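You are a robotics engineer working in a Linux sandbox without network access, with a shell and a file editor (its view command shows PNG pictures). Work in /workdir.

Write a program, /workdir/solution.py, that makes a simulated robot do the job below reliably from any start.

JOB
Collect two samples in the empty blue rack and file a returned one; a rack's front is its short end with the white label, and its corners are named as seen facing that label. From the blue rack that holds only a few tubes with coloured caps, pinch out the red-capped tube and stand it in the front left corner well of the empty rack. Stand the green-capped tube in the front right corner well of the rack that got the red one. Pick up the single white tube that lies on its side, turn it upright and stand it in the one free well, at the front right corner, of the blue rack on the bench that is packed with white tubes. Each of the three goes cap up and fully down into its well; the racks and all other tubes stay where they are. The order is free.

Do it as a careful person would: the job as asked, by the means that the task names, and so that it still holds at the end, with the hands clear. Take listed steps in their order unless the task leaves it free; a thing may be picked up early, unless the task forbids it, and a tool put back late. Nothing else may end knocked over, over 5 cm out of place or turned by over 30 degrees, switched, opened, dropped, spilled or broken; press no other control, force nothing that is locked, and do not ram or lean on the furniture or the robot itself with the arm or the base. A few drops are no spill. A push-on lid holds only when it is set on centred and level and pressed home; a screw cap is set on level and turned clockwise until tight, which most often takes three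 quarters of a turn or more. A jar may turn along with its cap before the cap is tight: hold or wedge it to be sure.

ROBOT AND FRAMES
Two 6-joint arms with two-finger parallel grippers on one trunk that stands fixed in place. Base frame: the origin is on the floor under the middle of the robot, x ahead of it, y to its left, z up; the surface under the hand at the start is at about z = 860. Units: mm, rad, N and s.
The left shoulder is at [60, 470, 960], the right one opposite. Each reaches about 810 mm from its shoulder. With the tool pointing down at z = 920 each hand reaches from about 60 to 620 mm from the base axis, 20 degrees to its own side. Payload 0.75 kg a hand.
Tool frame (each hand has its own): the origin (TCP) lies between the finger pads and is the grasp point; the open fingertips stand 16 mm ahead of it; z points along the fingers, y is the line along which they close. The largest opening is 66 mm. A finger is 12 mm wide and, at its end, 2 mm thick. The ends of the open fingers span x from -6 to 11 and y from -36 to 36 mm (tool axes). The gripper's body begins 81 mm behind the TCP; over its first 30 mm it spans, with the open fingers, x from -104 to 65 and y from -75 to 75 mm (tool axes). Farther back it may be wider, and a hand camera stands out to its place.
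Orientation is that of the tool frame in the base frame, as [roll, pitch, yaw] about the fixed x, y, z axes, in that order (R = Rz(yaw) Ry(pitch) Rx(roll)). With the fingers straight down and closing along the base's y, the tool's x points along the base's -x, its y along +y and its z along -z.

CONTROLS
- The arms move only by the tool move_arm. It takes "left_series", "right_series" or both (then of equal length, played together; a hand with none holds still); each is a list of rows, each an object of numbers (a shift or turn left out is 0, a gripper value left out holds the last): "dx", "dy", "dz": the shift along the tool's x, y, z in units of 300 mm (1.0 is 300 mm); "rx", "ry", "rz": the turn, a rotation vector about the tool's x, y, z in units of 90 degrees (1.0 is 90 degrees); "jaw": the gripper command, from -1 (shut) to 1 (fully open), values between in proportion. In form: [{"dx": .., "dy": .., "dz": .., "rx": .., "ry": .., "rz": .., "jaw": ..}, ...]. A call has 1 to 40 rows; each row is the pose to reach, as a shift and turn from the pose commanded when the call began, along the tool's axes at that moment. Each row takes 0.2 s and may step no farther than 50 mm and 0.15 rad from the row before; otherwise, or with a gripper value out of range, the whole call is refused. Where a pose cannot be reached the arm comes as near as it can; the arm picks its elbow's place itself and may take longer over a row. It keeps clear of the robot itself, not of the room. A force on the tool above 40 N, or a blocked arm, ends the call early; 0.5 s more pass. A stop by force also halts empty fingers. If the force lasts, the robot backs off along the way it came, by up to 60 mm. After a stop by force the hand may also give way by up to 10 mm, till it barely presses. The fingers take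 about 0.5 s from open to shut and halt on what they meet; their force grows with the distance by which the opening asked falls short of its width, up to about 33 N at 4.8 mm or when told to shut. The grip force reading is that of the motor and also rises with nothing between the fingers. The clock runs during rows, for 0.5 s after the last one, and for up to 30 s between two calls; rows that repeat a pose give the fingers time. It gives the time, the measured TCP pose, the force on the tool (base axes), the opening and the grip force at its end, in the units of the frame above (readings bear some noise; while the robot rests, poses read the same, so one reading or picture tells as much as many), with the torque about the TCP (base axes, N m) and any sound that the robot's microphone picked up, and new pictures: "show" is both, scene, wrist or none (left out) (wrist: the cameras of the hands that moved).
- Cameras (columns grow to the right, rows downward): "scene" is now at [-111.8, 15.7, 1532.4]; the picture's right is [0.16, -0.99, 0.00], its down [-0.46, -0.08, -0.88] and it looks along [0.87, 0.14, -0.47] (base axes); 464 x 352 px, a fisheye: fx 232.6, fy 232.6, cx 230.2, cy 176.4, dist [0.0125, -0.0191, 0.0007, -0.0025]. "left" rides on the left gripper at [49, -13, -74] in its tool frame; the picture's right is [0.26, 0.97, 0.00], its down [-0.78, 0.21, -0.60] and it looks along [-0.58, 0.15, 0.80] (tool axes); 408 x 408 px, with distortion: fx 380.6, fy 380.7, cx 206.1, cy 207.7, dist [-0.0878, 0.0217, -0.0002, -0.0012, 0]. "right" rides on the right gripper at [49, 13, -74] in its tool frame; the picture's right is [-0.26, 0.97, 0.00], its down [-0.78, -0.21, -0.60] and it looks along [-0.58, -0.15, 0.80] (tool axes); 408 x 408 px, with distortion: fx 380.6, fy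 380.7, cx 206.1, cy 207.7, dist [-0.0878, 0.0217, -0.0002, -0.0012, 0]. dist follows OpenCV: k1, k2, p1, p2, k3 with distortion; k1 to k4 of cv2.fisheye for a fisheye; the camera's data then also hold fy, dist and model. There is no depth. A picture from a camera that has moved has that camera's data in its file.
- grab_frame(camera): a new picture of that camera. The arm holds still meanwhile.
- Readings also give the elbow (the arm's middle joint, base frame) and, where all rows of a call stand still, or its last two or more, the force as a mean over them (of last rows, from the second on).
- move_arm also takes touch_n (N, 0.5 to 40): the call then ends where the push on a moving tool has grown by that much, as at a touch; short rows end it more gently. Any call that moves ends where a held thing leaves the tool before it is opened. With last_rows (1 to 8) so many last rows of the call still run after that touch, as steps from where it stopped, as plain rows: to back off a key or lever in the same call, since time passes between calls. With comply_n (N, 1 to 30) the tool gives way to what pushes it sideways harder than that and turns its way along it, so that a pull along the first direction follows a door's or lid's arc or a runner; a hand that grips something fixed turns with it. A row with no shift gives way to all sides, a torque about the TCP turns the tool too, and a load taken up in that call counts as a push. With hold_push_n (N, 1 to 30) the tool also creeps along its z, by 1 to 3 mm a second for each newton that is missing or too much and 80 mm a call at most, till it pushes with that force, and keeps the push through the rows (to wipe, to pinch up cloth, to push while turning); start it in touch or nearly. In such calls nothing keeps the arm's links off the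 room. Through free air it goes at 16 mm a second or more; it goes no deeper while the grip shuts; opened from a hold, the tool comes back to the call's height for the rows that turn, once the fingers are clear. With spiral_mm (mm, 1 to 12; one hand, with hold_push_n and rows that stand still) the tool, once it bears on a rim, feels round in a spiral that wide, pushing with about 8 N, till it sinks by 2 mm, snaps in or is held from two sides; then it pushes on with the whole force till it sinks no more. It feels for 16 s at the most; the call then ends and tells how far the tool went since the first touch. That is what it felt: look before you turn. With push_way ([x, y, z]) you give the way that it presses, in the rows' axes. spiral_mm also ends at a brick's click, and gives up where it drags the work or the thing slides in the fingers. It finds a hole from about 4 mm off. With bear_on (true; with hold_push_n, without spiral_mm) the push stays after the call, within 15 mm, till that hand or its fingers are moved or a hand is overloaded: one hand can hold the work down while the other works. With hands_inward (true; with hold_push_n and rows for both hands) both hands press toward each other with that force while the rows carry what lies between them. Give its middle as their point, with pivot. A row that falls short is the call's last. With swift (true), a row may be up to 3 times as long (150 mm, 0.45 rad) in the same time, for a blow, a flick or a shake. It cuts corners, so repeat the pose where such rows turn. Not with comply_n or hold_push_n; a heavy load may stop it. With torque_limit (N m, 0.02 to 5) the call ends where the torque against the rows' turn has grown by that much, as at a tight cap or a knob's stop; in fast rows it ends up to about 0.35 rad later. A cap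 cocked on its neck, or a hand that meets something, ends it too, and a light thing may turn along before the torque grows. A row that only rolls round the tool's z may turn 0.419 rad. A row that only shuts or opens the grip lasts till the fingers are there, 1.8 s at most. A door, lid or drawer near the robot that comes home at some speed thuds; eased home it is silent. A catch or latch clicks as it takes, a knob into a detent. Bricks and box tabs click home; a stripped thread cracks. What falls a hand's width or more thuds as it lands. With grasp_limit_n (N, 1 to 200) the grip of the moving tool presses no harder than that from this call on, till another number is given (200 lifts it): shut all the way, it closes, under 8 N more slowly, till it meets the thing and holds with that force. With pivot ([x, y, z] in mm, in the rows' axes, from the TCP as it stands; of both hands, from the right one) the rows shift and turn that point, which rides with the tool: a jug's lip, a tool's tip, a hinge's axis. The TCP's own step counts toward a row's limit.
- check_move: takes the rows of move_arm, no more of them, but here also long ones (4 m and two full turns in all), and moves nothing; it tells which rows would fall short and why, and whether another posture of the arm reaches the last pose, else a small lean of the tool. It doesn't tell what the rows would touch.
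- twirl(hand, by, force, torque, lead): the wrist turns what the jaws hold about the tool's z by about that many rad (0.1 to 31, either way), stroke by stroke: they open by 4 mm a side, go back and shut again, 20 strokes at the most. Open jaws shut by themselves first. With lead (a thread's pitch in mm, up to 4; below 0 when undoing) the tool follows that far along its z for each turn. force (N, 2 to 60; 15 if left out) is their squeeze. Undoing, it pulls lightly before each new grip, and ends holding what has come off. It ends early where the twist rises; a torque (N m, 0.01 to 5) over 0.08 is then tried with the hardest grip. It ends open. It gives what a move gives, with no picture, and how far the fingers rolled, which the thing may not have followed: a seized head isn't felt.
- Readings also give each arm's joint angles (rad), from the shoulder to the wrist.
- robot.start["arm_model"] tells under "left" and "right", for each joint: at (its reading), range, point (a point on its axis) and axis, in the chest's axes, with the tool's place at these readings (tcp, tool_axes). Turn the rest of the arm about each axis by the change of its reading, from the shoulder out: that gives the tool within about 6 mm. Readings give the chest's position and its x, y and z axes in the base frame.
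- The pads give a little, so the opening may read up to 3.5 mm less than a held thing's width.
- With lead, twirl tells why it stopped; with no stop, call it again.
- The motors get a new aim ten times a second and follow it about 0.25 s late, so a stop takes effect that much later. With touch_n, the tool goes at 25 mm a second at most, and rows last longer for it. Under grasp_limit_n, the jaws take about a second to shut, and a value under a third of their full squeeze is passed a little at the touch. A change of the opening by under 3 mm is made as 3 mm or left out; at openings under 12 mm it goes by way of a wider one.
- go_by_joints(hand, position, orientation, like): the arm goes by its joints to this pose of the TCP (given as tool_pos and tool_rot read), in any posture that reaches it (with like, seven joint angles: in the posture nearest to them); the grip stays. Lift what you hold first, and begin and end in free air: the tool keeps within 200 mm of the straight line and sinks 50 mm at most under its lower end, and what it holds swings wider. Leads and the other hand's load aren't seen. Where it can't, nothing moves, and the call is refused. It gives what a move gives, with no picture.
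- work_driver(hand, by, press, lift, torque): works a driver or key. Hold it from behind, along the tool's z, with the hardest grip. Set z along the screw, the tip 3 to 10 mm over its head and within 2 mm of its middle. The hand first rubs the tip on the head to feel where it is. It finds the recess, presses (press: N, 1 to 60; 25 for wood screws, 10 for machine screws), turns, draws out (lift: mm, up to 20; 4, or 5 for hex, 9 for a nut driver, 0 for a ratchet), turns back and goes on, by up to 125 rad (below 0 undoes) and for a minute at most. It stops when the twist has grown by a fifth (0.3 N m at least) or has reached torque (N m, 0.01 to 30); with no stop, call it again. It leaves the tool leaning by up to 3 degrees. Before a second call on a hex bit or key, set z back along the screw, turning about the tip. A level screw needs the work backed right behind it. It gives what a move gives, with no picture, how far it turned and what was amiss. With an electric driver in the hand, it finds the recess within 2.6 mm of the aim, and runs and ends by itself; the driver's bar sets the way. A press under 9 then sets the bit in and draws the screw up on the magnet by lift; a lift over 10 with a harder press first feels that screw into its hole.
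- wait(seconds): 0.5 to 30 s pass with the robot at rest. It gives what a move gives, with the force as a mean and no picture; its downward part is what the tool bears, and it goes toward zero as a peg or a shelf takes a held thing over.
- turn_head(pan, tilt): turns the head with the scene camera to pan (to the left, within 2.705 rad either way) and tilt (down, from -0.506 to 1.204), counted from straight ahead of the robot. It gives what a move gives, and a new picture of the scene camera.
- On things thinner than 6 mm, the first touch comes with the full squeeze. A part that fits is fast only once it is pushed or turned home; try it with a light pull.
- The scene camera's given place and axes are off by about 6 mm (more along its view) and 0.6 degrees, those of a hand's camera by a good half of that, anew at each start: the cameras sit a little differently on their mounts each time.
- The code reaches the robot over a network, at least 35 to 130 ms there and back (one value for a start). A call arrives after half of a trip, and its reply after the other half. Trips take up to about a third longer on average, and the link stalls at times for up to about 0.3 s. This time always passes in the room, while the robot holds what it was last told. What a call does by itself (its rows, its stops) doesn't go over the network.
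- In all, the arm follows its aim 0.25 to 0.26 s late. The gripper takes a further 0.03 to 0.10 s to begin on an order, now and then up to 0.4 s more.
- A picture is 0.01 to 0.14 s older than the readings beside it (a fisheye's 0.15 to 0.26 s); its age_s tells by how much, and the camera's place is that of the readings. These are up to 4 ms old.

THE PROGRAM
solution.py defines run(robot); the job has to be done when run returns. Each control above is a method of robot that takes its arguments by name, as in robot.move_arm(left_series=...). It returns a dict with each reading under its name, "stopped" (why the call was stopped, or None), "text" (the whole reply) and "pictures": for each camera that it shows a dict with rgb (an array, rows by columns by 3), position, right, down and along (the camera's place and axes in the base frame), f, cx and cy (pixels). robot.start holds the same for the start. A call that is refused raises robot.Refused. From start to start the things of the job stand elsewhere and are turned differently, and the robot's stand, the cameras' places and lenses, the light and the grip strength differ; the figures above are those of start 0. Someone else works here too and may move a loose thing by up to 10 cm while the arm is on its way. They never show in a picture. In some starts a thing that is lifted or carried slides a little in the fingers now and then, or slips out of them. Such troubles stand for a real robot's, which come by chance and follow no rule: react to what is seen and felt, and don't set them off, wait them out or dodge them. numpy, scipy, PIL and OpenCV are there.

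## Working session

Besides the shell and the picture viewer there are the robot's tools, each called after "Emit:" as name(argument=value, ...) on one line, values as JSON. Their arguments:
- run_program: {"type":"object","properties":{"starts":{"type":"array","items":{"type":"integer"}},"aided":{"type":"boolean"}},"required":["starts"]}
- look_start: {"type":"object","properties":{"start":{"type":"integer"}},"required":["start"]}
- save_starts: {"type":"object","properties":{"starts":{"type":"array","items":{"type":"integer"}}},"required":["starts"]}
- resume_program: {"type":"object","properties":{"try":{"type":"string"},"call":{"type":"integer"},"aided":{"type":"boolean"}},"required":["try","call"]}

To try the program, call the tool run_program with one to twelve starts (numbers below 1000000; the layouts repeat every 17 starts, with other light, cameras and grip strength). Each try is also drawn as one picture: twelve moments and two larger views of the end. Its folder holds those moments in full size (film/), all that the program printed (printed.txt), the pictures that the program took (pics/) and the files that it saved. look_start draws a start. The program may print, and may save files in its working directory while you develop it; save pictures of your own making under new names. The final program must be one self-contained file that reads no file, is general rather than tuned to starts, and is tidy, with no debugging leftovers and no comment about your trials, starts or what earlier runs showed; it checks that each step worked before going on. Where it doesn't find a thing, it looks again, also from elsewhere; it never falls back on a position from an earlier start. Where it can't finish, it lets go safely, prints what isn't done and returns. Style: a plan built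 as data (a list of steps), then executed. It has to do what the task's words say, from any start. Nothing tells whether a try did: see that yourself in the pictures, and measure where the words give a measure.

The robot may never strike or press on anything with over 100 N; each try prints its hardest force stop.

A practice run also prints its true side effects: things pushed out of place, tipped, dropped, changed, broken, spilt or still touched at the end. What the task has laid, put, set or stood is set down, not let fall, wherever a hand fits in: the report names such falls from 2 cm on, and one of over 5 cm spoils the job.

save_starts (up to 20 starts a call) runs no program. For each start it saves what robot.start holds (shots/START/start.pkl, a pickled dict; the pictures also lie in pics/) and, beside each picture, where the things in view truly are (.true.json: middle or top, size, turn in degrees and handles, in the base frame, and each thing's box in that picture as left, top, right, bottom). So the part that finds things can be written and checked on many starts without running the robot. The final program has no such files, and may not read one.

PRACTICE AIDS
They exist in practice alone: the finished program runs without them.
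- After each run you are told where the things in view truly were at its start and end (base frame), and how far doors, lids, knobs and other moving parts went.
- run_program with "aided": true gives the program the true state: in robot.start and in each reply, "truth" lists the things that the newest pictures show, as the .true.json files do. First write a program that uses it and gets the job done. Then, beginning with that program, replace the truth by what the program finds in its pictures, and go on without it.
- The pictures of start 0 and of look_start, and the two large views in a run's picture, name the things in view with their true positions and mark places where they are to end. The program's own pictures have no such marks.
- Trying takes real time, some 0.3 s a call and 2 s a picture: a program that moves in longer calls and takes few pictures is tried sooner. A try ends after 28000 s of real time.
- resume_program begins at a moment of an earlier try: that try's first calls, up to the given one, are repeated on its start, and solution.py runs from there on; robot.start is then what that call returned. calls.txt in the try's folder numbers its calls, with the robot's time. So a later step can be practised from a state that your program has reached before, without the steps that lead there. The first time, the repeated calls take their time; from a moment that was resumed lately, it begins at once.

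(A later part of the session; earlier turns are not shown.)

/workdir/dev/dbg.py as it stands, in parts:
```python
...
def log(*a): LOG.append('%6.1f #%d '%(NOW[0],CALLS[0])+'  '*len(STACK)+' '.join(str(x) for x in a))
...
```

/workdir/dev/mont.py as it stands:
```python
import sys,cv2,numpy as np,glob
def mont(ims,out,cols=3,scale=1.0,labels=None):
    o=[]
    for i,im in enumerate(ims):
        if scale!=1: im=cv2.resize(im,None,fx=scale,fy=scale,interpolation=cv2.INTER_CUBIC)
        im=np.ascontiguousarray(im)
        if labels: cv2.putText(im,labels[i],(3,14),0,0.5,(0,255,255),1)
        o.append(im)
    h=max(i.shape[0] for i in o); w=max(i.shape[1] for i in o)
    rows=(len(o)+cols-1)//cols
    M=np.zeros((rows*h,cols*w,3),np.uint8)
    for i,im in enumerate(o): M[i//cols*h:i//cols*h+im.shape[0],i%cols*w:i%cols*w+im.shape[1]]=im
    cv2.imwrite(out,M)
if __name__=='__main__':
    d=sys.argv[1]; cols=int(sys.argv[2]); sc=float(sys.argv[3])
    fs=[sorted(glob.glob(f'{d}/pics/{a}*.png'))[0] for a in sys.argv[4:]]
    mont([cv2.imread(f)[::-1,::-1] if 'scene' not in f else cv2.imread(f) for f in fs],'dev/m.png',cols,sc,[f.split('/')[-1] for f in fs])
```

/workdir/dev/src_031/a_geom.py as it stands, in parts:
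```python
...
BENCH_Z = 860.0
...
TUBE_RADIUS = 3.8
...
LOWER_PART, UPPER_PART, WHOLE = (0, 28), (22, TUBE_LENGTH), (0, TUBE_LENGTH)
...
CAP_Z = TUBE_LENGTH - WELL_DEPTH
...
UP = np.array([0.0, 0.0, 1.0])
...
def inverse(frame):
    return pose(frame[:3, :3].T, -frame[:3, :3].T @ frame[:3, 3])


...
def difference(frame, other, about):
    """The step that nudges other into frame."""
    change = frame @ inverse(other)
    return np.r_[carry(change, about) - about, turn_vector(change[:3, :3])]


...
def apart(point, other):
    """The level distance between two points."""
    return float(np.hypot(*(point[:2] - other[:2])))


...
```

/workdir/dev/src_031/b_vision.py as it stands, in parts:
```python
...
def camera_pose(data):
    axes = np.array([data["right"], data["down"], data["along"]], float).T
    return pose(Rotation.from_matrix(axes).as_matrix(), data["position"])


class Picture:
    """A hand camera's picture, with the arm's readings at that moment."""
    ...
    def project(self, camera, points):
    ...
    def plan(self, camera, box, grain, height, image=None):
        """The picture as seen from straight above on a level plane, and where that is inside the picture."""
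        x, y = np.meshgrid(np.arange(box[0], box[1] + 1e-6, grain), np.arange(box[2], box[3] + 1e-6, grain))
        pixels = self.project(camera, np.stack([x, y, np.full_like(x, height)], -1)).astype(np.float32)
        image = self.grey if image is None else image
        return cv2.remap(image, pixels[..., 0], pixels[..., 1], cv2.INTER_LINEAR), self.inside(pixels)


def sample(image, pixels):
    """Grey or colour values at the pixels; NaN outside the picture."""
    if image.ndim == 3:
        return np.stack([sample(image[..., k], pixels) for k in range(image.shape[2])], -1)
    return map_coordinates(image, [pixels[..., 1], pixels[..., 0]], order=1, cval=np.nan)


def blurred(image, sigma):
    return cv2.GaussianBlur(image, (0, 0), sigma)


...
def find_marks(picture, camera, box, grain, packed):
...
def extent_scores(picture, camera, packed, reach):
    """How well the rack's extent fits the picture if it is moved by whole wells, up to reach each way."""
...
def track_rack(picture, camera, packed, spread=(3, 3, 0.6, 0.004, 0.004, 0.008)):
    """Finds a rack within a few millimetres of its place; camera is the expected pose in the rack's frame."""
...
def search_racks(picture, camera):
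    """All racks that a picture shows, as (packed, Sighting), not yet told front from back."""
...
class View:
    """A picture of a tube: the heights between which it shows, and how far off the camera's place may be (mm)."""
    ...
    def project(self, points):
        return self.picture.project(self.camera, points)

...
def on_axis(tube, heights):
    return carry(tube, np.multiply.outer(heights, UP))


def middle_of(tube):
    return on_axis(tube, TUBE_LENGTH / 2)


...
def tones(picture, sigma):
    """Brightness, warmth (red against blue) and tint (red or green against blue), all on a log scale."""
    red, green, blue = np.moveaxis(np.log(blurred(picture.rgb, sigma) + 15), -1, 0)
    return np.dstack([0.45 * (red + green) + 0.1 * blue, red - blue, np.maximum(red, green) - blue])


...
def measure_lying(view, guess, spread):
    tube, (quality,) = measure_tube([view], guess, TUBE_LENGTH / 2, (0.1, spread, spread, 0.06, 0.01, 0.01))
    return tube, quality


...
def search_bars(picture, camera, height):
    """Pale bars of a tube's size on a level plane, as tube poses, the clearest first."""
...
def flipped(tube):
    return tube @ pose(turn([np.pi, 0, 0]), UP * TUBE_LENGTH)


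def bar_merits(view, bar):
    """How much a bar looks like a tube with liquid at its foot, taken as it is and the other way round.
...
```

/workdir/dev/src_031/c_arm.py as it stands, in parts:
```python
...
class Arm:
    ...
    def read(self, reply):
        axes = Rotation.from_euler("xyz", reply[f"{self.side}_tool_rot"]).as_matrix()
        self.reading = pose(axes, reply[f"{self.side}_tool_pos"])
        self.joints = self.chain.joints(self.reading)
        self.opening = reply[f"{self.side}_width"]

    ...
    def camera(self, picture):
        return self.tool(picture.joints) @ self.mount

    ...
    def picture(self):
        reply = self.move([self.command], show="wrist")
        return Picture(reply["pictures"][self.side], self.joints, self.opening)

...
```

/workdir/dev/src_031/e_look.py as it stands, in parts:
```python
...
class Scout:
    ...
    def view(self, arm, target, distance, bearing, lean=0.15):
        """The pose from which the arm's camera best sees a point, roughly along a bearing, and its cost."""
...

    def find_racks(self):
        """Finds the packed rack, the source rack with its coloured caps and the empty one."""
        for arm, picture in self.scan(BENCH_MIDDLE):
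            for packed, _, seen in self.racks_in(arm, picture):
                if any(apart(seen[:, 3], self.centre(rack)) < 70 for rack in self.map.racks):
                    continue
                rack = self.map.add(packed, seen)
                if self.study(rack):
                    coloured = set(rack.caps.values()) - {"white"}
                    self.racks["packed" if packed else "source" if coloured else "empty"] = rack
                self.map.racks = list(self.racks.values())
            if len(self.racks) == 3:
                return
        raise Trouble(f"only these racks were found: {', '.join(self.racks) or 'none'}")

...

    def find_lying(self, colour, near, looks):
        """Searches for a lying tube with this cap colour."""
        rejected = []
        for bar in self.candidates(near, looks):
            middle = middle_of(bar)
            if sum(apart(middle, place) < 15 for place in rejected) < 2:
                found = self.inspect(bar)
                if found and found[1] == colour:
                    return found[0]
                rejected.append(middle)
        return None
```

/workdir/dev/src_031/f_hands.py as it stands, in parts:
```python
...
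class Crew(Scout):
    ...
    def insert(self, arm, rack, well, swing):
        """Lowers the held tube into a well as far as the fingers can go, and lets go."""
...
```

Emit:
run_program(starts=[42,51], aided=true)

```text
start 42: the program ran to its end; ended at 384 s after 251 calls; force stops 0; side effects: none; picture: runs/032_start42/film.png
truly, at the start (base frame, mm): red capped tube middle [521.0, 31.0, 881.0], turned -90.0 degrees; empty rack well a1 top [386.0, 50.0, 862.0], turned -151.0 degrees; green capped tube middle [520.0, -32.0, 881.0], turned -90.0 degrees; empty rack well h1 top [331.0, 20.0, 862.0], turned -151.0 degrees; stray tube middle [410.0, 179.0, 864.0], turned -90.0 degrees; full rack well h1 top [370.0, -202.0, 862.0], turned -90.0 degrees; sample tube middle [370.0, -139.0, 883.0], turned 135.0 degrees; sample tube middle [370.0, -148.0, 883.0], turned 90.0 degrees; sample tube middle [379.0, -139.0, 883.0], turned 180.0 degrees; sample tube middle [370.0, -157.0, 883.0], turned 0.0 degrees; sample tube middle [379.0, -148.0, 883.0], turned 45.0 degrees; sample tube middle [388.0, -139.0, 883.0], turned -90.0 degrees; sample tube middle [370.0, -166.0, 883.0], turned 135.0 degrees; sample tube middle [379.0, -157.0, 883.0], turned 45.0 degrees; sample tube middle [388.0, -148.0, 883.0], turned -45.0 degrees; sample tube middle [370.0, -175.0, 883.0], turned 0.0 degrees
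truly, at the end (base frame, mm): red capped tube middle [382.0, 54.0, 881.0], turned -128.0 degrees; empty rack well a1 top [382.0, 54.0, 862.0], turned -150.0 degrees; green capped tube middle [328.0, 22.0, 881.0], turned -120.0 degrees; empty rack well h1 top [328.0, 22.0, 862.0], turned -150.0 degrees; stray tube middle [371.0, -202.0, 883.0], turned 156.0 degrees; full rack well h1 top [371.0, -202.0, 862.0], turned -90.0 degrees; sample tube middle [380.0, -202.0, 883.0], turned -45.0 degrees; sample tube middle [371.0, -193.0, 883.0], turned 0.0 degrees; sample tube middle [389.0, -202.0, 883.0], turned -90.0 degrees; sample tube middle [380.0, -193.0, 883.0], turned -180.0 degrees; sample tube middle [398.0, -202.0, 883.0], turned 0.0 degrees; sample tube middle [371.0, -184.0, 883.0], turned -180.0 degrees; sample tube middle [389.0, -193.0, 883.0], turned -45.0 degrees; sample tube middle [407.0, -202.0, 883.0], turned -45.0 degrees; sample tube middle [380.0, -184.0, 883.0], turned 135.0 degrees; sample tube middle [398.0, -193.0, 883.0], turned 0.0 degrees
truly, parts that move: scan key slides from 0 (shut) to 2 (open) mm: -0 at the start, -0 to -0 on the way, -0 at the end; clear key slides from 0 (shut) to 2 (open) mm: -0 at the start, -0 to -0 on the way, -0 at the end; covers drawer slides from 0 (shut) to 380 (open) mm: 0 at the start, 0 to 0 on the way, 0 at the end; picker guard slides from 0 (shut) to 300 (open) mm: 0 at the start, 0 to 0 on the way, 0 at the end; scanner hood turns from 0 (shut) to 100 (open) degrees: -0 at the start, -0 to -0 on the way, -0 at the end
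The red tube: the tube landed on the well's rim.
All three tubes stand in their wells.

start 51: the program ran to its end; ended at 362 s after 234 calls; force stops 0; side effects: none; picture: runs/032_start51/film.png
truly, at the start (base frame, mm): red capped tube middle [521.0, 31.0, 881.0], turned -90.0 degrees; empty rack well a1 top [410.0, 57.0, 862.0], turned 170.0 degrees; green capped tube middle [520.0, -32.0, 881.0], turned -90.0 degrees; empty rack well h1 top [348.0, 68.0, 862.0], turned 170.0 degrees; stray tube middle [410.0, 179.0, 864.0], turned -90.0 degrees; full rack well h1 top [370.0, -202.0, 862.0], turned -90.0 degrees; sample tube middle [370.0, -139.0, 883.0], turned 135.0 degrees; sample tube middle [370.0, -148.0, 883.0], turned 90.0 degrees; sample tube middle [379.0, -139.0, 883.0], turned 180.0 degrees; sample tube middle [370.0, -157.0, 883.0], turned 0.0 degrees; sample tube middle [379.0, -148.0, 883.0], turned 45.0 degrees; sample tube middle [388.0, -139.0, 883.0], turned -90.0 degrees; sample tube middle [370.0, -166.0, 883.0], turned 135.0 degrees; sample tube middle [379.0, -157.0, 883.0], turned 45.0 degrees; sample tube middle [388.0, -148.0, 883.0], turned -45.0 degrees; sample tube middle [370.0, -175.0, 883.0], turned 0.0 degrees
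truly, at the end (base frame, mm): red capped tube middle [410.0, 58.0, 881.0], turned -158.0 degrees; empty rack well a1 top [410.0, 58.0, 862.0], turned 170.0 degrees; green capped tube middle [347.0, 69.0, 881.0], turned -93.0 degrees; empty rack well h1 top [347.0, 69.0, 862.0], turned 170.0 degrees; full rack well h1 top [370.0, -203.0, 862.0], turned -89.0 degrees; sample tube middle [397.0, -203.0, 883.0], turned 1.0 degrees; sample tube middle [388.0, -194.0, 883.0], turned -44.0 degrees; sample tube middle [406.0, -203.0, 883.0], turned -44.0 degrees; sample tube middle [397.0, -194.0, 883.0], turned 1.0 degrees; sample tube middle [415.0, -203.0, 883.0], turned -179.0 degrees; sample tube middle [388.0, -185.0, 883.0], turned -179.0 degrees; sample tube middle [406.0, -194.0, 883.0], turned -89.0 degrees; sample tube middle [379.0, -176.0, 883.0], turned 136.0 degrees; sample tube middle [397.0, -185.0, 883.0], turned -89.0 degrees; sample tube middle [424.0, -202.0, 883.0], turned 91.0 degrees; sample tube middle [415.0, -194.0, 883.0], turned -44.0 degrees
truly, parts that move: clear key slides from 0 (shut) to 2 (open) mm: -0 at the start, -0 to -0 on the way, -0 at the end; covers drawer slides from 0 (shut) to 380 (open) mm: 0 at the start, 0 to 0 on the way, 0 at the end; scanner hood turns from 0 (shut) to 100 (open) degrees: -0 at the start, -0 to -0 on the way, -0 at the end
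The red tube: the tube landed on the well's rim.
All three tubes stand in their wells.
```

```bash
cd /workdir; ls runs/031_start51/pics/*.png | xargs -n1 basename | sort -n | sed 's/.png//' | tr '\n' ' '; echo; cat runs/031_start51/pics/$(ls runs/031_start51/pics | grep json | sed -n 30p) | tr -d ' \n'; echo; grep -n "insert(" -A16 runs/032_start51/log.txt | cut -c1-200 | head -50
```

```text
000_left 000_right 000_scene 003_left 006_left 008_left 012_right 014_right 017_right 019_left 022_left 025_left 029_right 031_right 035_left 038_left 042_right 045_right 047_right 050_right 054_left 057_left 060_left 066_left 081_right 082_right 083_left 092_right 093_left 100_right 111_left 114_right 119_right 134_left 136_left 137_right 146_left 147_right 154_left 160_left 163_left 165_left 167_left 172_left 173_left 174_right 183_left 184_right 190_left 196_left 198_left 201_left 203_left 208_left 209_left 210_right 219_left 220_right 226_left 236_left 238_left 240_left 243_left 245_right 247_left 249_left 251_left 255_left 259_left 273_right 275_right 277_right 290_left 291_left 292_right 299_left 300_right 308_left 314_right 316_left 319_left 
{"position":[174.4,16.2,1030.7],"right":[0.0007,0.9948,0.1014],"down":[0.3825,-0.094,0.9191],"along":[0.924,0.0381,-0.3806],"f":380.6,"cx":206.1,"cy":207.7,"fy":380.7,"dist":[-0.0878,0.0217,-0.0002,-0.0012,0],"model":"radial","age_s":0.053}
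52: 100.4 #59   insert(,left,rack0,(0,0),0)
53- 103.9 #60     post_spotter(,left,rack0,(0,0),0)
54- 109.4 #62       sight(,right,rack0,pic21) -> S(pic21 n77 m14.3)
55- 109.4 #62     post_spotter -> P([374.1  16.  884.9] z[ 0.01 -0.    1.  ])
56- 109.4 #62     gauge(,left,rack0,{})
57- 112.3 #64       measure (pic22,pic23) q [0.89 0.89] foot [ 0.4  0.3 -0.2] cap [ 0.1  0.1 -0.2]
58- 112.3 #64     gauge -> P([24.   0.3 42. ] z[-0.6 -0.  -0.8])
59- 120.0 #71     descend 34:0.2,-0.1,-0.2 28:0.1,0.2,0.2 23:0.2,0.3,0.1 17:-0.1,0.2,-0.1 12:-0.1,0.2,-0.8 Fz6 
60- 120.0 #71     gauge(,left,rack0,{})
61- 121.8 #73       measure (pic24,pic25) q [1.   0.91] foot [0. 0. 0.] cap [-0. -0.  0.]
62- 121.8 #73     gauge -> P([24.  0. 42.] z[-0.6 -0.  -0.8])
63- 126.5 #78     descend 8:-0.8,-0.2,0.9 5:0.4,0.1,0.2 2:1.4,0.0,0.5 -2:2.0,-0.6,2.5 -2:2.5,-1.1,2.4 Fz12 BLOCKED
64- 126.5 #78   insert RAISED Trouble("the tube landed on the well's rim")
65- 126.5 #78 deliver RAISED Trouble("the tube landed on the well's rim")
66- 129.5 #80 deliver(,red,(rack0,(0,0)),0.40)
67: 129.5 #80   insert(,left,rack0,(0,0),0.40)
68- 130.6 #81     post_spotter(,left,rack0,(0,0),0.40)
69- 132.9 #83       sight(,right,rack0,pic26) -> S(pic26 n77 m14.9)
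70- 132.9 #83     post_spotter -> P([373.1  16.2 885.2] z[0. 0. 1.])
71- 132.9 #83     gauge(,left,rack0,{})
72- 135.8 #85       measure (pic27,pic28) q [0.8  0.91] foot [0. 0. 0.] cap [-0.  0.  0.]
73- 135.8 #85     gauge -> P([24.  0. 42.] z[-0.6 -0.  -0.8])
74- 143.9 #92     descend 34:0.1,1.1,-0.2 28:1.0,0.8,-0.2 23:0.7,0.4,0.1 17:0.6,-0.2,1.1 12:-0.5,-0.4,-0.7 Fz6 
75- 143.9 #92     gauge(,left,rack0,{})
76- 145.7 #94       measure (pic29,pic30) q [1.   0.94] foot [0. 0. 0.] cap [-0.  0.  0.]
77- 145.7 #94     gauge -> P([24.  0. 42.] z[-0.6 -0.  -0.8])
78- 150.3 #99     descend 8:0.1,0.2,0.2 5:0.4,0.2,-0.4 2:0.4,0.3,0.3 -2:0.5,0.4,0.5 -6:0.6,0.3,-0.4 Fz5 
79- 151.2 #100     track_rack S(pic31 n77 m0.0) [ 0.8  0.5 -0.1  1.2 -1.2  4. ]
80- 153.3 #103     TRUTH red capped tube [409.  59. 888.] -> [409.  59. 883.]
81- 154.3 #103     descend -11:0.2,0.6,1.0 -16:0.4,0.9,-0.1 -22:0.2,0.9,0.1 Fz7 
82- 158.7 #106   seating(,red,rack0,(0,0))
83- 166.8 #109     sight(,left,rack0,pic32) -> S(pic32 n73 m9.7)
--
100: 190.4 #125   insert(,right,rack0,(7,0),0)
101- 196.2 #127     post_spotter(,right,rack0,(7,0),0)
102- 199.9 #129       sight(,left,rack0,pic35) -> S(pic35 n77 m12.3)
103- 199.9 #129     post_spotter -> P([373.9  16.3 884.8] z[-0.  0.  1.])
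104- 199.9 #129     gauge(,right,rack0,{})
105- 202.8 #131       measure (pic36,pic37) q [1.   0.97] foot [1.  0.1 0.3] cap [ 0.5 -0.   0.3]
106- 202.8 #131     gauge -> P([22.9  0.1 41.2] z[-0.6 -0.  -0.8])
107- 211.1 #138     descend 34:-0.3,-0.8,0.3 28:-0.1,-0.5,-0.3 23:0.3,-0.2,0.2 17:-0.5,0.2,-0.8 12:-0.0,0.2,0.0 Fz6 
108- 211.1 #138     gauge(,right,rack0,{})
109- 211.9 #139       track_rack S(pic38 n45 m0.0) [-1.   0.6 -0.6  3.   1.8 -1.4]
110- 212.8 #140       measure (pic38,pic39) q [1. 1.] foot [ 0.5  0.1 -0.8] cap [ 0.2 -0.  -0.8]
111- 212.8 #140     gauge -> P([23.   0.1 42.1] z[-0.59 -0.   -0.81])
112- 217.6 #145     descend 8:0.3,-0.3,0.2 5:-0.4,-0.4,0.9 2:0.5,-0.4,-0.2 -2:0.2,-0.1,0.3 -6:-0.7,-0.2,0.2 Fz6 
113- 220.6 #149     TRUTH green capped tube [348.  69. 887.] -> [348.  69. 882.]
114- 221.6 #149     descend -11:0.2,-0.3,0.4 -16:0.5,-0.3,-0.2 -22:0.6,-0.4,-0.1 Fz6 
115- 226.3 #152   seating(,green,rack0,(7,0))
116- 233.6 #155     sight(,left,rack0,pic41) -> S(pic41 n75 m10.3)
```

```bash
cd /workdir; python3 dev/mont.py runs/031_start51 4 0.9 134 136 137 146 147 154 172 173 183 184 190 226
```

```text
(no output)
```

View /workdir/dev/m.png

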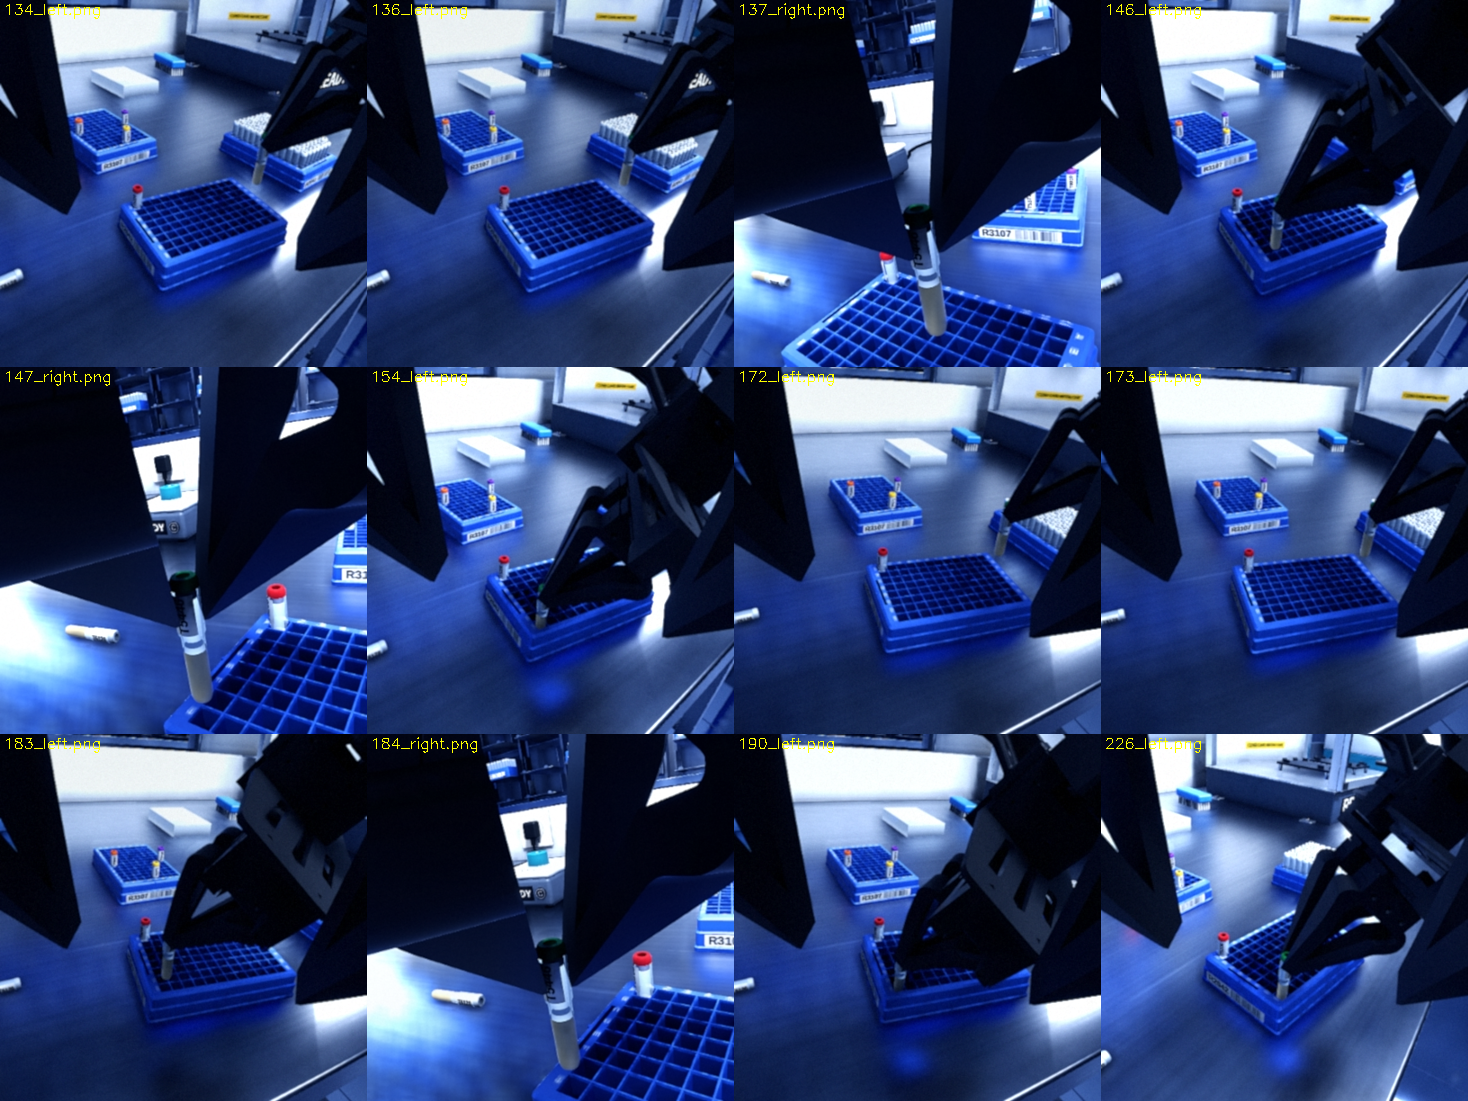

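```bash
cd /workdir; cat > dev/lib.py <<'E'
import importlib.util, numpy as np, sys, json, cv2, glob, os
_src=''.join(open(f).read() for f in sorted(glob.glob('/workdir/src/[a-y]_*.py')))
exec(_src)
np.set_printoptions(suppress=True,precision=2,linewidth=200)
def load(run,n):
    f=glob.glob(f'/workdir/runs/{run}/pics/{n:03d}_*.png')[0]; d=json.load(open(f[:-4]+'.json')); d['rgb']=cv2.imread(f)[...,::-1].copy()
    return Picture(d,None,66), camera_pose(d)
E
cat > dev/t45.py <<'E'
exec(open('/workdir/dev/lib.py').read())
for first,rest in ((134,(136,146,154)),(172,(173,183,190)),(208,(209,219,226))):
    p,c=load('031_start51',first)
    S=[s for k,s in search_racks(p,c) if not k]; s=max(S,key=lambda s:s.marks); cam=s.camera
    for n in rest:
        p,_=load('031_start51',n); r=track_rack(p,cam,False)
        if r is None: print(n,None); continue
        sc=extent_scores(p,r.camera,False,3); print(n,r.marks,'best-here %.1f here %.1f'%(sc.max()-sc[3,3],sc[3,3]),np.unravel_index(sc.argmax(),sc.shape),difference(r.camera,cam,np.zeros(3))[:3]); cam=r.camera
E
python3 dev/t45.py
```

```text
136 77 best-here 0.0 here 60.5 (np.int64(3), np.int64(3)) [-0.62  0.67  0.61]
146 41 best-here 0.0 here 29.5 (np.int64(3), np.int64(3)) [-1.93  2.12  0.45]
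154 None
173 77 best-here 0.0 here 69.7 (np.int64(3), np.int64(3)) [0.14 0.61 1.05]
183 53 best-here 0.0 here 37.3 (np.int64(3), np.int64(3)) [-1.31  2.53  0.75]
190 None
209 77 best-here 0.0 here 66.1 (np.int64(3), np.int64(3)) [ 0.42 -0.59  0.63]
219 45 best-here 0.0 here 26.7 (np.int64(3), np.int64(3)) [ 1.61 -2.76  0.76]
226 31 best-here 0.0 here 16.0 (np.int64(3), np.int64(3)) [-0.43 -0.13  0.81]
```

```bash
cd /workdir; cat > dev/t45.py <<'E'
exec(open('/workdir/dev/lib.py').read())
sys.path.insert(0,'/workdir/dev'); from mont import mont
ims=[]
for first,rest in ((134,(136,146,154)),(172,(173,183,190)),(208,(209,219,226))):
    p,c=load('031_start51',first)
    S=[s for k,s in search_racks(p,c) if not k]; s=max(S,key=lambda s:s.marks); frame=c@inverse(s.camera)
    for n in rest:
        p,c=load('031_start51',n); cam=inverse(frame)@c; r=track_rack(p,cam,False)
        half=np.array([36,54]); seen,sc=find_marks(p,cam,(-38,38,-56,56),0.3,False); d=seen-np.round(seen/9)*9
        print(n,r and r.marks,len(seen),np.median(d,0),(np.linalg.norm(d-np.median(d,0),axis=1)<1.2).sum(), r and difference(r.camera,cam,np.zeros(3))[:3])
        if n==rest[-1]:
            a=p.plan(cam,(-60,60,-80,80),0.3,0,p.rgb)[0]; a=(255*(a/255)**0.6).astype(np.uint8)[...,::-1].copy()
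            for q in seen: cv2.circle(a,(int((q[0]+60)/.3),int((q[1]+80)/.3)),3,(0,0,255),-1)
            ims.append(a)
        if r: frame=c@inverse(r.camera)
mont(ims,'/workdir/dev/m.png',3,1)
E
python3 dev/t45.py
```

```text
136 77 92 [-0.07 -0.06] 77 [-0.03  0.14 -0.1 ]
146 40 75 [0.06 0.12] 44 [-0.94  0.67 -0.9 ]
154 None 48 [0.06 0.8 ] 18 None
173 77 97 [-0.05 -0.05] 77 [ 0.47 -0.18  0.38]
183 53 83 [-0.14  0.09] 53 [-0.72  0.42 -0.73]
190 None 56 [0.01 0.18] 14 None
209 77 89 [0.03 0.1 ] 77 [ 0.   -0.13 -0.02]
219 44 73 [ 0.1  -0.11] 45 [ 0.52 -0.77 -0.76]
226 31 63 [0.14 0.26] 32 [-0.6   0.4   0.69]
```

View /workdir/dev/m.png

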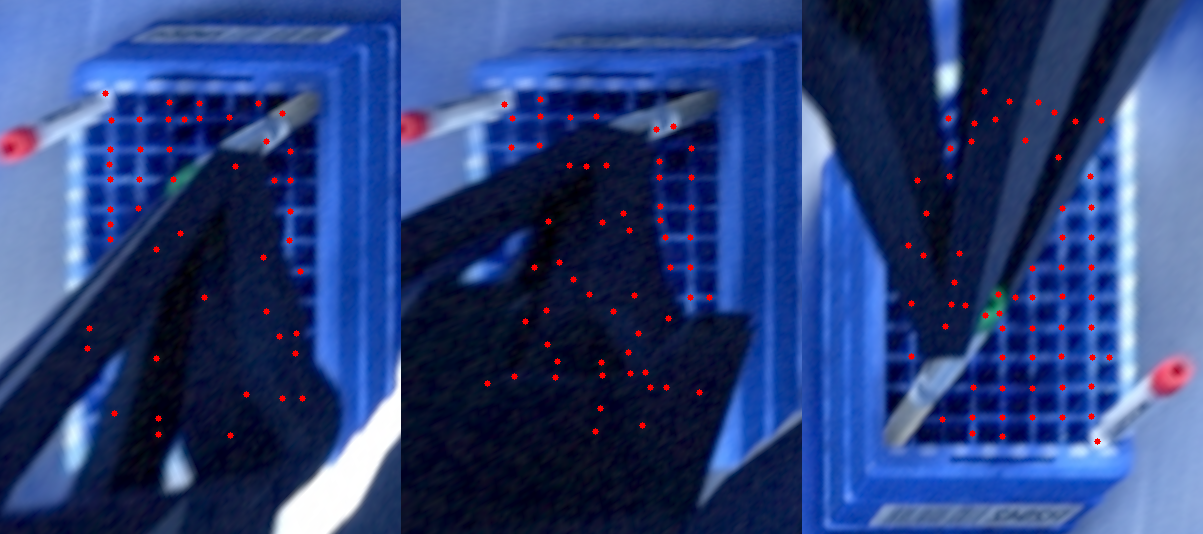

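```bash
cd /workdir; cat dev/pk.py | head -20; cat > dev/t46.py <<'E'
exec(open('/workdir/dev/lib.py').read())
import pickle
def unpack(d):
    p=Picture.__new__(Picture); p.__dict__.update(d); p.rgb=d['rgb'].astype(np.float32); p.grey=cv2.cvtColor(p.rgb,cv2.COLOR_RGB2GRAY); return p
G={0:[],1:[]};Bd={0:[],1:[]}; rows=[]
for d in sorted(glob.glob('/workdir/runs/02[789]_*')+glob.glob('/workdir/runs/032_*')):
    for i,l in enumerate(pickle.load(open(d+'/pics.pkl','rb'))):
        if l['tag'] not in('gauge','insert','pick_standing'): continue
        for r in l['racks'][-1:]:
            if r['camera'] is None: continue
            p=unpack(l['pic']); k=int(r['packed']); h,ph=(CAP_Z,4.5) if k else (0.,0.)
            seen,_=find_marks(p,r['camera'],(-38,38,-56,56),0.3,k); true=np.round((seen-ph)/9)*9+ph
            w=(np.abs(true)<[35,53]).all(1); seen,true=seen[w],true[w]
            good=np.linalg.norm(seen-true,axis=1)<0.7
            b=sample(blurred(p.rgb[...,2],3),p.project(r['camera'],np.c_[seen,np.full(len(seen),h)]))
            G[k]+=list(b[good]); Bd[k]+=list(b[~good]); rows.append((d[-11:],i,l['tag'],k,good.sum(),len(seen),(good&(b>40)).sum(),(b>40).sum()))
for k in (0,1):
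    print('packed',k,'good',len(G[k]),np.percentile(G[k],[0.1,0.5,1,2,5,10,50]),'bad',len(Bd[k]),np.percentile(Bd[k],[10,25,50,60,75,90]))
rows.sort(key=lambda r:r[4]/max(r[5],1))
for r in rows[:14]: print(*r)
print()
rows=[r for r in rows if r[2]=='insert']; rows.sort(key=lambda r:r[4])
for r in rows[:10]: print(*r)
E
python3 dev/t46.py
```

```text
exec(open('/workdir/dev/util.py').read())
def load(run):
    L=pickle.load(open(f'/workdir/runs/{run}/pics.pkl','rb'))
    for l in L:
        p=Picture.__new__(Picture); p.__dict__.update(l['pic']); l['p']=p
    return L
def dot(a,p,cam,P,col=(0,255,0),r=2):
    for q in p.project(cam,np.atleast_2d(P)): cv2.circle(a,tuple(np.round(q*8).astype(int)),r*8,col,1,cv2.LINE_AA,3)
if __name__=='__main__' and len(sys.argv)>1:
    L=load(sys.argv[1]); cols=int(sys.argv[2]); sc=float(sys.argv[3]); ims=[];lab=[]
    idx=eval('np.r_['+sys.argv[4]+']') if len(sys.argv)>4 else range(len(L))
    for i in idx:
        l=L[i]; a=bgr(l['p'],0.8)
        if 'foot' in l: dot(a,l['p'],l['mount'],[l['foot'],l['foot']+42*l['axis']])
        if 'tube' in l: dot(a,l['p'],l['mount'],carry(l['tube'],[[0,0,0],[0,0,42]]))
        if 'cam' in l: draw_rack(a,l['p'],l['cam'])
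        ims.append(a[::-1,::-1]); lab.append(f"{i} {l['tag']}")
    mont(ims,'/workdir/dev/m.png',cols,sc,lab)
def frame_of(foot,axis):
    return pose(turn(np.cross(UP,axis)/max(1e-9,np.linalg.norm(np.cross(UP,axis)))*np.arccos(axis[2])),foot)
packed 0 good 29165 [ 39.56  55.5   64.61  74.3   87.68 101.66 147.94] bad 3133 [ 32.16  69.03 110.62 124.4  150.24 184.06]
packed 1 good 9064 [ 79.42  93.91 101.75 111.83 124.86 137.23 183.33] bad 497 [ 23.52 111.28 175.41 188.16 211.68 240.23]
/029_start0 35 insert 0 22 53 21 27
032_start51 40 insert 0 22 50 21 26
/027_start0 35 insert 0 22 48 19 23
/029_start1 141 insert 0 37 62 37 45
028_start13 40 gauge 0 29 46 29 39
/027_start0 33 gauge 0 43 68 42 51
/027_start1 35 insert 0 38 60 37 49
/029_start5 62 gauge 1 25 37 25 32
/029_start0 33 gauge 0 46 66 43 52
/028_start2 33 pick_standing 0 50 70 50 68
/027_start7 28 pick_standing 0 48 67 48 61
032_start42 38 gauge 0 71 99 71 99
028_start12 48 gauge 1 18 25 18 22
032_start42 30 gauge 0 49 68 49 67

/029_start0 35 insert 0 22 53 21 27
032_start51 40 insert 0 22 50 21 26
/027_start0 35 insert 0 22 48 19 23
/029_start1 141 insert 0 37 62 37 45
/027_start1 35 insert 0 38 60 37 49
028_start13 60 insert 1 39 39 39 39
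028_start14 35 insert 0 47 62 43 48
028_start14 59 insert 1 49 49 49 49
/027_start0 56 insert 1 50 52 50 52
032_start51 59 insert 1 50 51 50 51
```

```bash
cd /workdir; cat > dev/t47.py <<'E'
import glob,re,numpy as np
rows=[]
for f in sorted(glob.glob('/workdir/runs/02[789]_*/log.txt')+glob.glob('/workdir/runs/03*_*/log.txt')):
    for line in open(f):
        if 'descend' in line and ' -2:' in line and ' 5:' in line:
            st={}
            for m in re.finditer(r' (-?\d+):(-?[\d.]+),(-?[\d.]+),(-?[\d.]+)',line): st.setdefault(int(m[1]),tuple(map(float,m.groups()[1:])))
            rows.append(('BLOCKED' in line,f.split('/')[-2],st))
print(len(rows),sum(r[0] for r in rows))
for b,n,st in rows:
    if b: print(n,*[f'{k}:{st[k][0]},{st[k][1]}' for k in st])
ok=np.array([st[2] for b,n,st in rows if not b]); bad=np.array([st[2] for b,n,st in rows if b])
for t in (0.6,0.7,0.8,0.9,1.0,1.2):
    print(t,(np.hypot(*ok[:,:2].T)>t).sum(),len(ok),(np.hypot(*bad[:,:2].T)>t).sum(),len(bad))
for k in (8,5,2,-2,-6):
    a=np.array([st[k] for b,n,st in rows if not b]); print(k,a.mean(0).round(2),a.std(0).round(2))
E
python3 dev/t47.py
```

```text
127 13
027_start8 8:0.7,-0.6 5:-1.1,0.1 2:-0.1,0.4 -2:1.2,0.0
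028_start14 17:0.7,-1.1 12:0.5,-0.7 8:0.1,0.0 5:0.1,-1.2 2:0.2,-1.8 -2:0.8,-1.9 -6:3.6,-1.7
028_start16 8:0.6,-0.2 5:0.0,-0.2 2:0.5,-0.1 -2:0.9,0.5
028_start19 17:0.4,-0.8 12:0.9,-0.7 8:0.4,-0.5 5:-0.6,0.1 2:0.8,-0.6 -2:0.9,-1.2
028_start2 8:0.7,-1.0 5:-0.1,-1.8 2:0.4,-1.0 -2:1.1,-1.2
028_start2 17:0.2,0.0 12:0.4,0.2 8:-0.7,-0.1 5:-0.3,-1.1 2:0.2,-0.9 -2:2.2,-0.5
028_start4 8:-0.3,-0.4 5:0.7,-0.5 2:0.3,-0.6 -2:1.0,-0.2
028_start4 8:0.5,-0.6 5:0.1,0.7 2:-0.0,0.8 -2:1.0,1.4
030_start1 8:-3.1,2.3 5:-3.2,1.0 2:-2.0,0.1 -2:-1.3,0.1 -6:1.3,0.1
030_start10 8:0.3,0.2 5:-0.1,0.3 2:0.3,0.4 -2:1.7,0.6
030_start12 8:-0.6,0.2 5:0.5,0.1 2:0.5,0.3 -2:1.8,0.8
032_start42 8:0.1,1.6 5:-0.1,1.3 2:0.9,0.0 -2:1.1,0.1
032_start51 8:-0.8,-0.2 5:0.4,0.1 2:1.4,0.0 -2:2.0,-0.6
0.6 38 114 9 13
0.7 29 114 8 13
0.8 23 114 7 13
0.9 14 114 6 13
1.0 9 114 4 13
1.2 5 114 3 13
8 [0.21 0.02 0.49] [0.54 0.46 0.69]
5 [ 0.2  -0.04  0.11] [0.45 0.42 0.65]
2 [ 0.13 -0.03 -0.02] [0.44 0.41 0.64]
-2 [ 0.2  -0.07  0.23] [0.44 0.39 0.69]
-6 [ 0.25 -0.04  0.11] [0.51 0.43 0.69]
```

```bash
cd /workdir; grep -v "move_arm$" runs/031_start42/calls.txt | head; ls runs/031_start42/pics/*.png | xargs -n1 basename | sort -n | sed 's/.png//' | tr '\n' ' '; echo; grep -n "pick_lying(" -A12 runs/032_start42/log.txt | cut -c1-200
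```

```text
000_left 000_right 000_scene 003_left 006_left 008_left 012_right 014_right 017_right 019_left 022_left 025_left 029_right 032_right 035_left 037_left 041_right 044_right 046_right 049_right 053_left 056_left 059_left 064_left 080_right 081_right 082_left 091_right 092_left 099_right 110_left 113_right 118_right 134_left 135_left 136_right 145_left 146_right 151_left 152_left 154_right 162_left 163_right 170_left 181_left 183_left 186_left 188_left 192_left 195_left 199_left 204_left 214_right 217_right 219_right 221_left 224_left 227_left 231_left 235_left 250_right 252_right 254_right 267_left 268_left 270_right 276_left 277_right 285_left 292_right 294_left 296_left 
128: 285.2 #185   pick_lying(,left,P([416.1 198.8 863.8] z[ 0.01 -1.    0.  ]),False)
129- 291.0 #189     measure (pic54) q [0.92] foot [-0.   0.4  0.1] cap [0.  0.  0.1]
130- 294.4 #192     descend 37:0.3,1.6,-0.2 29:-0.5,1.3,0.3 22:0.6,1.0,0.4 Fz5 
131- 295.2 #193     measure (pic55) q [0.86] foot [-0.   0.   0.9] cap [ 0.  -0.1  0.9]
132- 298.2 #196     descend 16:-0.1,0.2,1.1 11:0.0,-0.0,-0.8 6:0.3,0.0,0.1 Fz5 
133- 299.8 #198     descend 2:0.0,0.0,-0.0 0:-0.4,0.1,-0.2 Fz6 
134- 301.2 #199     grip 5.8 26.6 P([15.9  0.  11.6] z[-0.99  0.    0.13]) joints [-0.61  0.61  1.43 -0.16  1.07  0.97]
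135- 304.5 #201 deliver(,white,(rack2P,(7,0)),0)
136- 304.5 #201   hand_over(,left,P([12.5  0.  47.9] z[-0.26  0.   -0.97]))
137- 304.5 #201     meeting cost 0.4
138- 304.5 #201     meeting cost 0.4
139- 304.5 #201     meeting cost 0.4
140- 304.5 #201     meeting(,left,P([12.5  0.  47.9] z[-0.26  0.   -0.97])) -> (P([378.7 131.6 965.4] z[-0.72 -0.51 -0.47]),P([354.4 111.3 986.1] z[ 0.35  0.61 -0.71]))
```

```bash
cd /workdir; python3 dev/mont.py runs/031_start42 4 0.8 186 188 192 195 199 204 221 235; for n in 199 204 231 235; do python3 -c "
import json,glob; d=json.load(open(glob.glob('/workdir/runs/031_start42/pics/${n}_*.json')[0])); print($n,d['position'],d['along'])"; done; sed -n 168,192p runs/031_start42/calls.txt | tr '\n' ';'
```

```text
199 [240.1, 201.7, 991.2] [0.151, -0.6515, -0.7435]
204 [243.5, 203.6, 967.3] [0.1505, -0.6511, -0.7439]
231 [396.8, 248.6, 988.5] [0.1543, -0.6714, -0.7248]
235 [398.4, 248.9, 966.7] [0.1552, -0.6693, -0.7266]
168 256.5 s move_arm;169 257.5 s move_arm;170 258.5 s move_arm;171 259.2 s move_arm;172 260.3 s move_arm;173 261.2 s move_arm;174 262.2 s move_arm;175 263.0 s move_arm;176 263.8 s move_arm;177 264.6 s move_arm;178 266.0 s move_arm;179 268.2 s move_arm;180 270.6 s move_arm;181 271.4 s move_arm;182 274.0 s move_arm;183 274.8 s move_arm;184 278.4 s move_arm;185 279.2 s move_arm;186 282.2 s move_arm;187 283.0 s move_arm;188 287.4 s move_arm;189 288.1 s move_arm;190 289.6 s move_arm;191 292.3 s move_arm;192 293.1 s move_arm;
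```

View /workdir/dev/m.png

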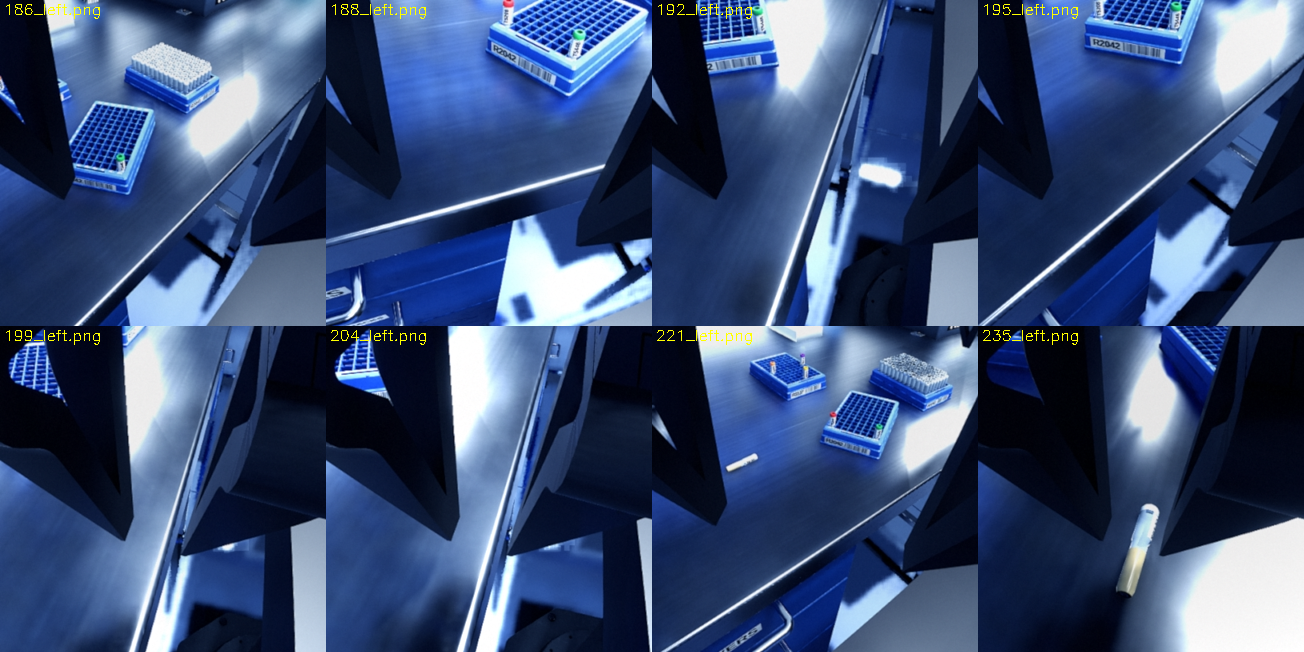

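```bash
cd /workdir; nproc; cat > dev/t48.py <<'E'
exec(open('/workdir/dev/lib.py').read())
import pickle
from multiprocessing import Pool
cv2.setNumThreads(1)
def unpack(d):
    p=Picture.__new__(Picture); p.__dict__.update(d); p.rgb=d['rgb'].astype(np.float32); p.grey=cv2.cvtColor(p.rgb,cv2.COLOR_RGB2GRAY); return p
def profile(view,bar):
    image=tones(view.picture,0.8)@np.float32([1,0.8,0]); h=np.arange(-20,63.); side=np.cross(bar[:3,2],UP)
    P=on_axis(bar,h)[:,None]+np.arange(-12,13.)[:,None]*side
    return sample(image,view.project(P))
def cut(view,bar):
    h=np.arange(-20,63.,.7); side=np.cross(bar[:3,2],UP); P=on_axis(bar,h)[:,None]+np.arange(-14,14.1,.7)[:,None]*side
    return np.nan_to_num(sample(view.picture.rgb,view.project(P))).astype(np.uint8)
def one(view,name,i,tag,T):
    out=[]
    for bar in search_bars(view.picture,view.camera,BENCH_Z+TUBE_RADIUS)[:8]:
        m=bar_merits(view,bar)
        if m.any():
            tube,q=measure_lying(view,flipped(bar) if m.argmax() else bar,1.8)
            out.append(dict(run=name,i=i,tag=tag,mid=middle_of(bar),true=any(apart(middle_of(bar),t)<16 for t in T),q=q,m=m,prof=profile(view,bar),prof2=profile(view,tube),cut=cut(view,bar),dist=np.linalg.norm(view.camera[:3,3]-middle_of(bar))))
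    return out
def work(d):
    out=[]; L=pickle.load(open(d+'/pics.pkl','rb'))
    for i,l in enumerate(L):
        if l['tag'] not in('find_lying','inspect','find_racks'): continue
        T=[np.array(t.get('centre',t.get('middle',[0,0,0])),float) for k in L[max(0,i-2):i+3] for t in k['truth'] if 'tube' in t['name'] and 'rack' not in t['name'] and 'reader' not in t['name']]
        T=[t for t in T if t[2]<870]
        out+=one(View(unpack(l['pic']),l['tool']@l['mount'],WHOLE),d.split('/')[-1],i,l['tag'],T)
    return out
if __name__=='__main__':
    D=sorted(glob.glob('/workdir/runs/02[789]_*')+glob.glob('/workdir/runs/03[02]_*'))
    with Pool(4) as p: R=sum(p.map(work,D,1),[])
    for n in (186,188,192,195):
        p,c=load('031_start42',n); R+=one(View(p,c,WHOLE),'031_start42',n,'inspect',[])
    pickle.dump(R,open('/workdir/dev/bars.pkl','wb')); print(len(R),sum(r['true'] for r in R))
E
time OMP_NUM_THREADS=1 python3 dev/t48.py
```

```text
2
870 383
real	9m35.757s
user	17m13.290s
sys	1m21.631s
```

```bash
cd /workdir; cat > dev/t49.py <<'E'
import pickle,numpy as np,cv2,sys
sys.path.insert(0,'/workdir/dev'); from mont import mont
np.set_printoptions(suppress=True,precision=2,linewidth=200)
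R=pickle.load(open('/workdir/dev/bars.pkl','rb'))
def feats(P):
    c=P[:,11:14].mean(1); s=np.fmax(P[:,3:6].mean(1),P[:,19:22].mean(1)); r=np.nan_to_num(c-s)
    body=r[24:59].mean(); return body, max(r[5:16].mean(),r[67:78].mean()), min(r[5:16].mean(),r[67:78].mean())
for r in R: r['f']=feats(r['prof']); r['ratio']=r['f'][1]/max(r['f'][0],0.05)
for tag in ('inspect','find_lying','find_racks'):
    for t in (1,0):
        a=np.array([(r['ratio'],r['q'],r['f'][0]) for r in R if r['true']==t and r['tag']==tag])
        print(tag,t,len(a),'ratio',np.percentile(a[:,0],[5,25,50,75,95,99,100]),'q',np.percentile(a[:,1],[1,5,25,50,75,95]),'>.5:',(a[:,0]>.5).sum())
print([(r['i'],r['mid'],r['q'],r['f']) for r in R if r['run']=='031_start42'])
F=[r for r in R if not r['true'] and r['q']>=0.75 and r['dist']<260]; F.sort(key=lambda r:r['ratio']); print(len(F))
T=[r for r in R if r['true']]; T.sort(key=lambda r:-r['ratio'])
S=F[:60]+T[:20]
mont([np.pad(r['cut'][...,::-1],((0,2),(0,18),(0,0))) for r in S],'/workdir/dev/m.png',20,1.3,['%.1f %d'%(r['ratio'],r['q']*100) for r in S])
print([(r['run'],r['i'],r['mid'][:2].round()) for r in F[:12]])
E
python3 dev/t49.py
```

```text
inspect 1 227 ratio [-0.1  -0.06 -0.04 -0.02  0.01  0.05  1.16] q [0.67 0.81 0.92 0.96 1.   1.  ] >.5: 1
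inspect 0 200 ratio [-0.77 -0.21  0.02  0.77  1.16  1.6   1.66] q [0.52 0.58 0.66 0.7  0.78 0.88] >.5: 63
find_lying 1 156 ratio [-0.14 -0.04 -0.02 -0.01  0.03  0.06  0.07] q [0.84 0.9  0.96 1.   1.   1.  ] >.5: 0
find_lying 0 287 ratio [-0.59 -0.31 -0.08  0.05  0.41  0.78  1.22] q [0.6  0.62 0.7  0.78 0.86 0.96] >.5: 8Traceback (most recent call last):
  File "/workdir/dev/t49.py", line 12, in <module>
    print(tag,t,len(a),'ratio',np.percentile(a[:,0],[5,25,50,75,95,99,100]),'q',np.percentile(a[:,1],[1,5,25,50,75,95]),'>.5:',(a[:,0]>.5).sum())
                                             ~^^^^^
IndexError: too many indices for array: array is 1-dimensional, but 2 were indexed
```

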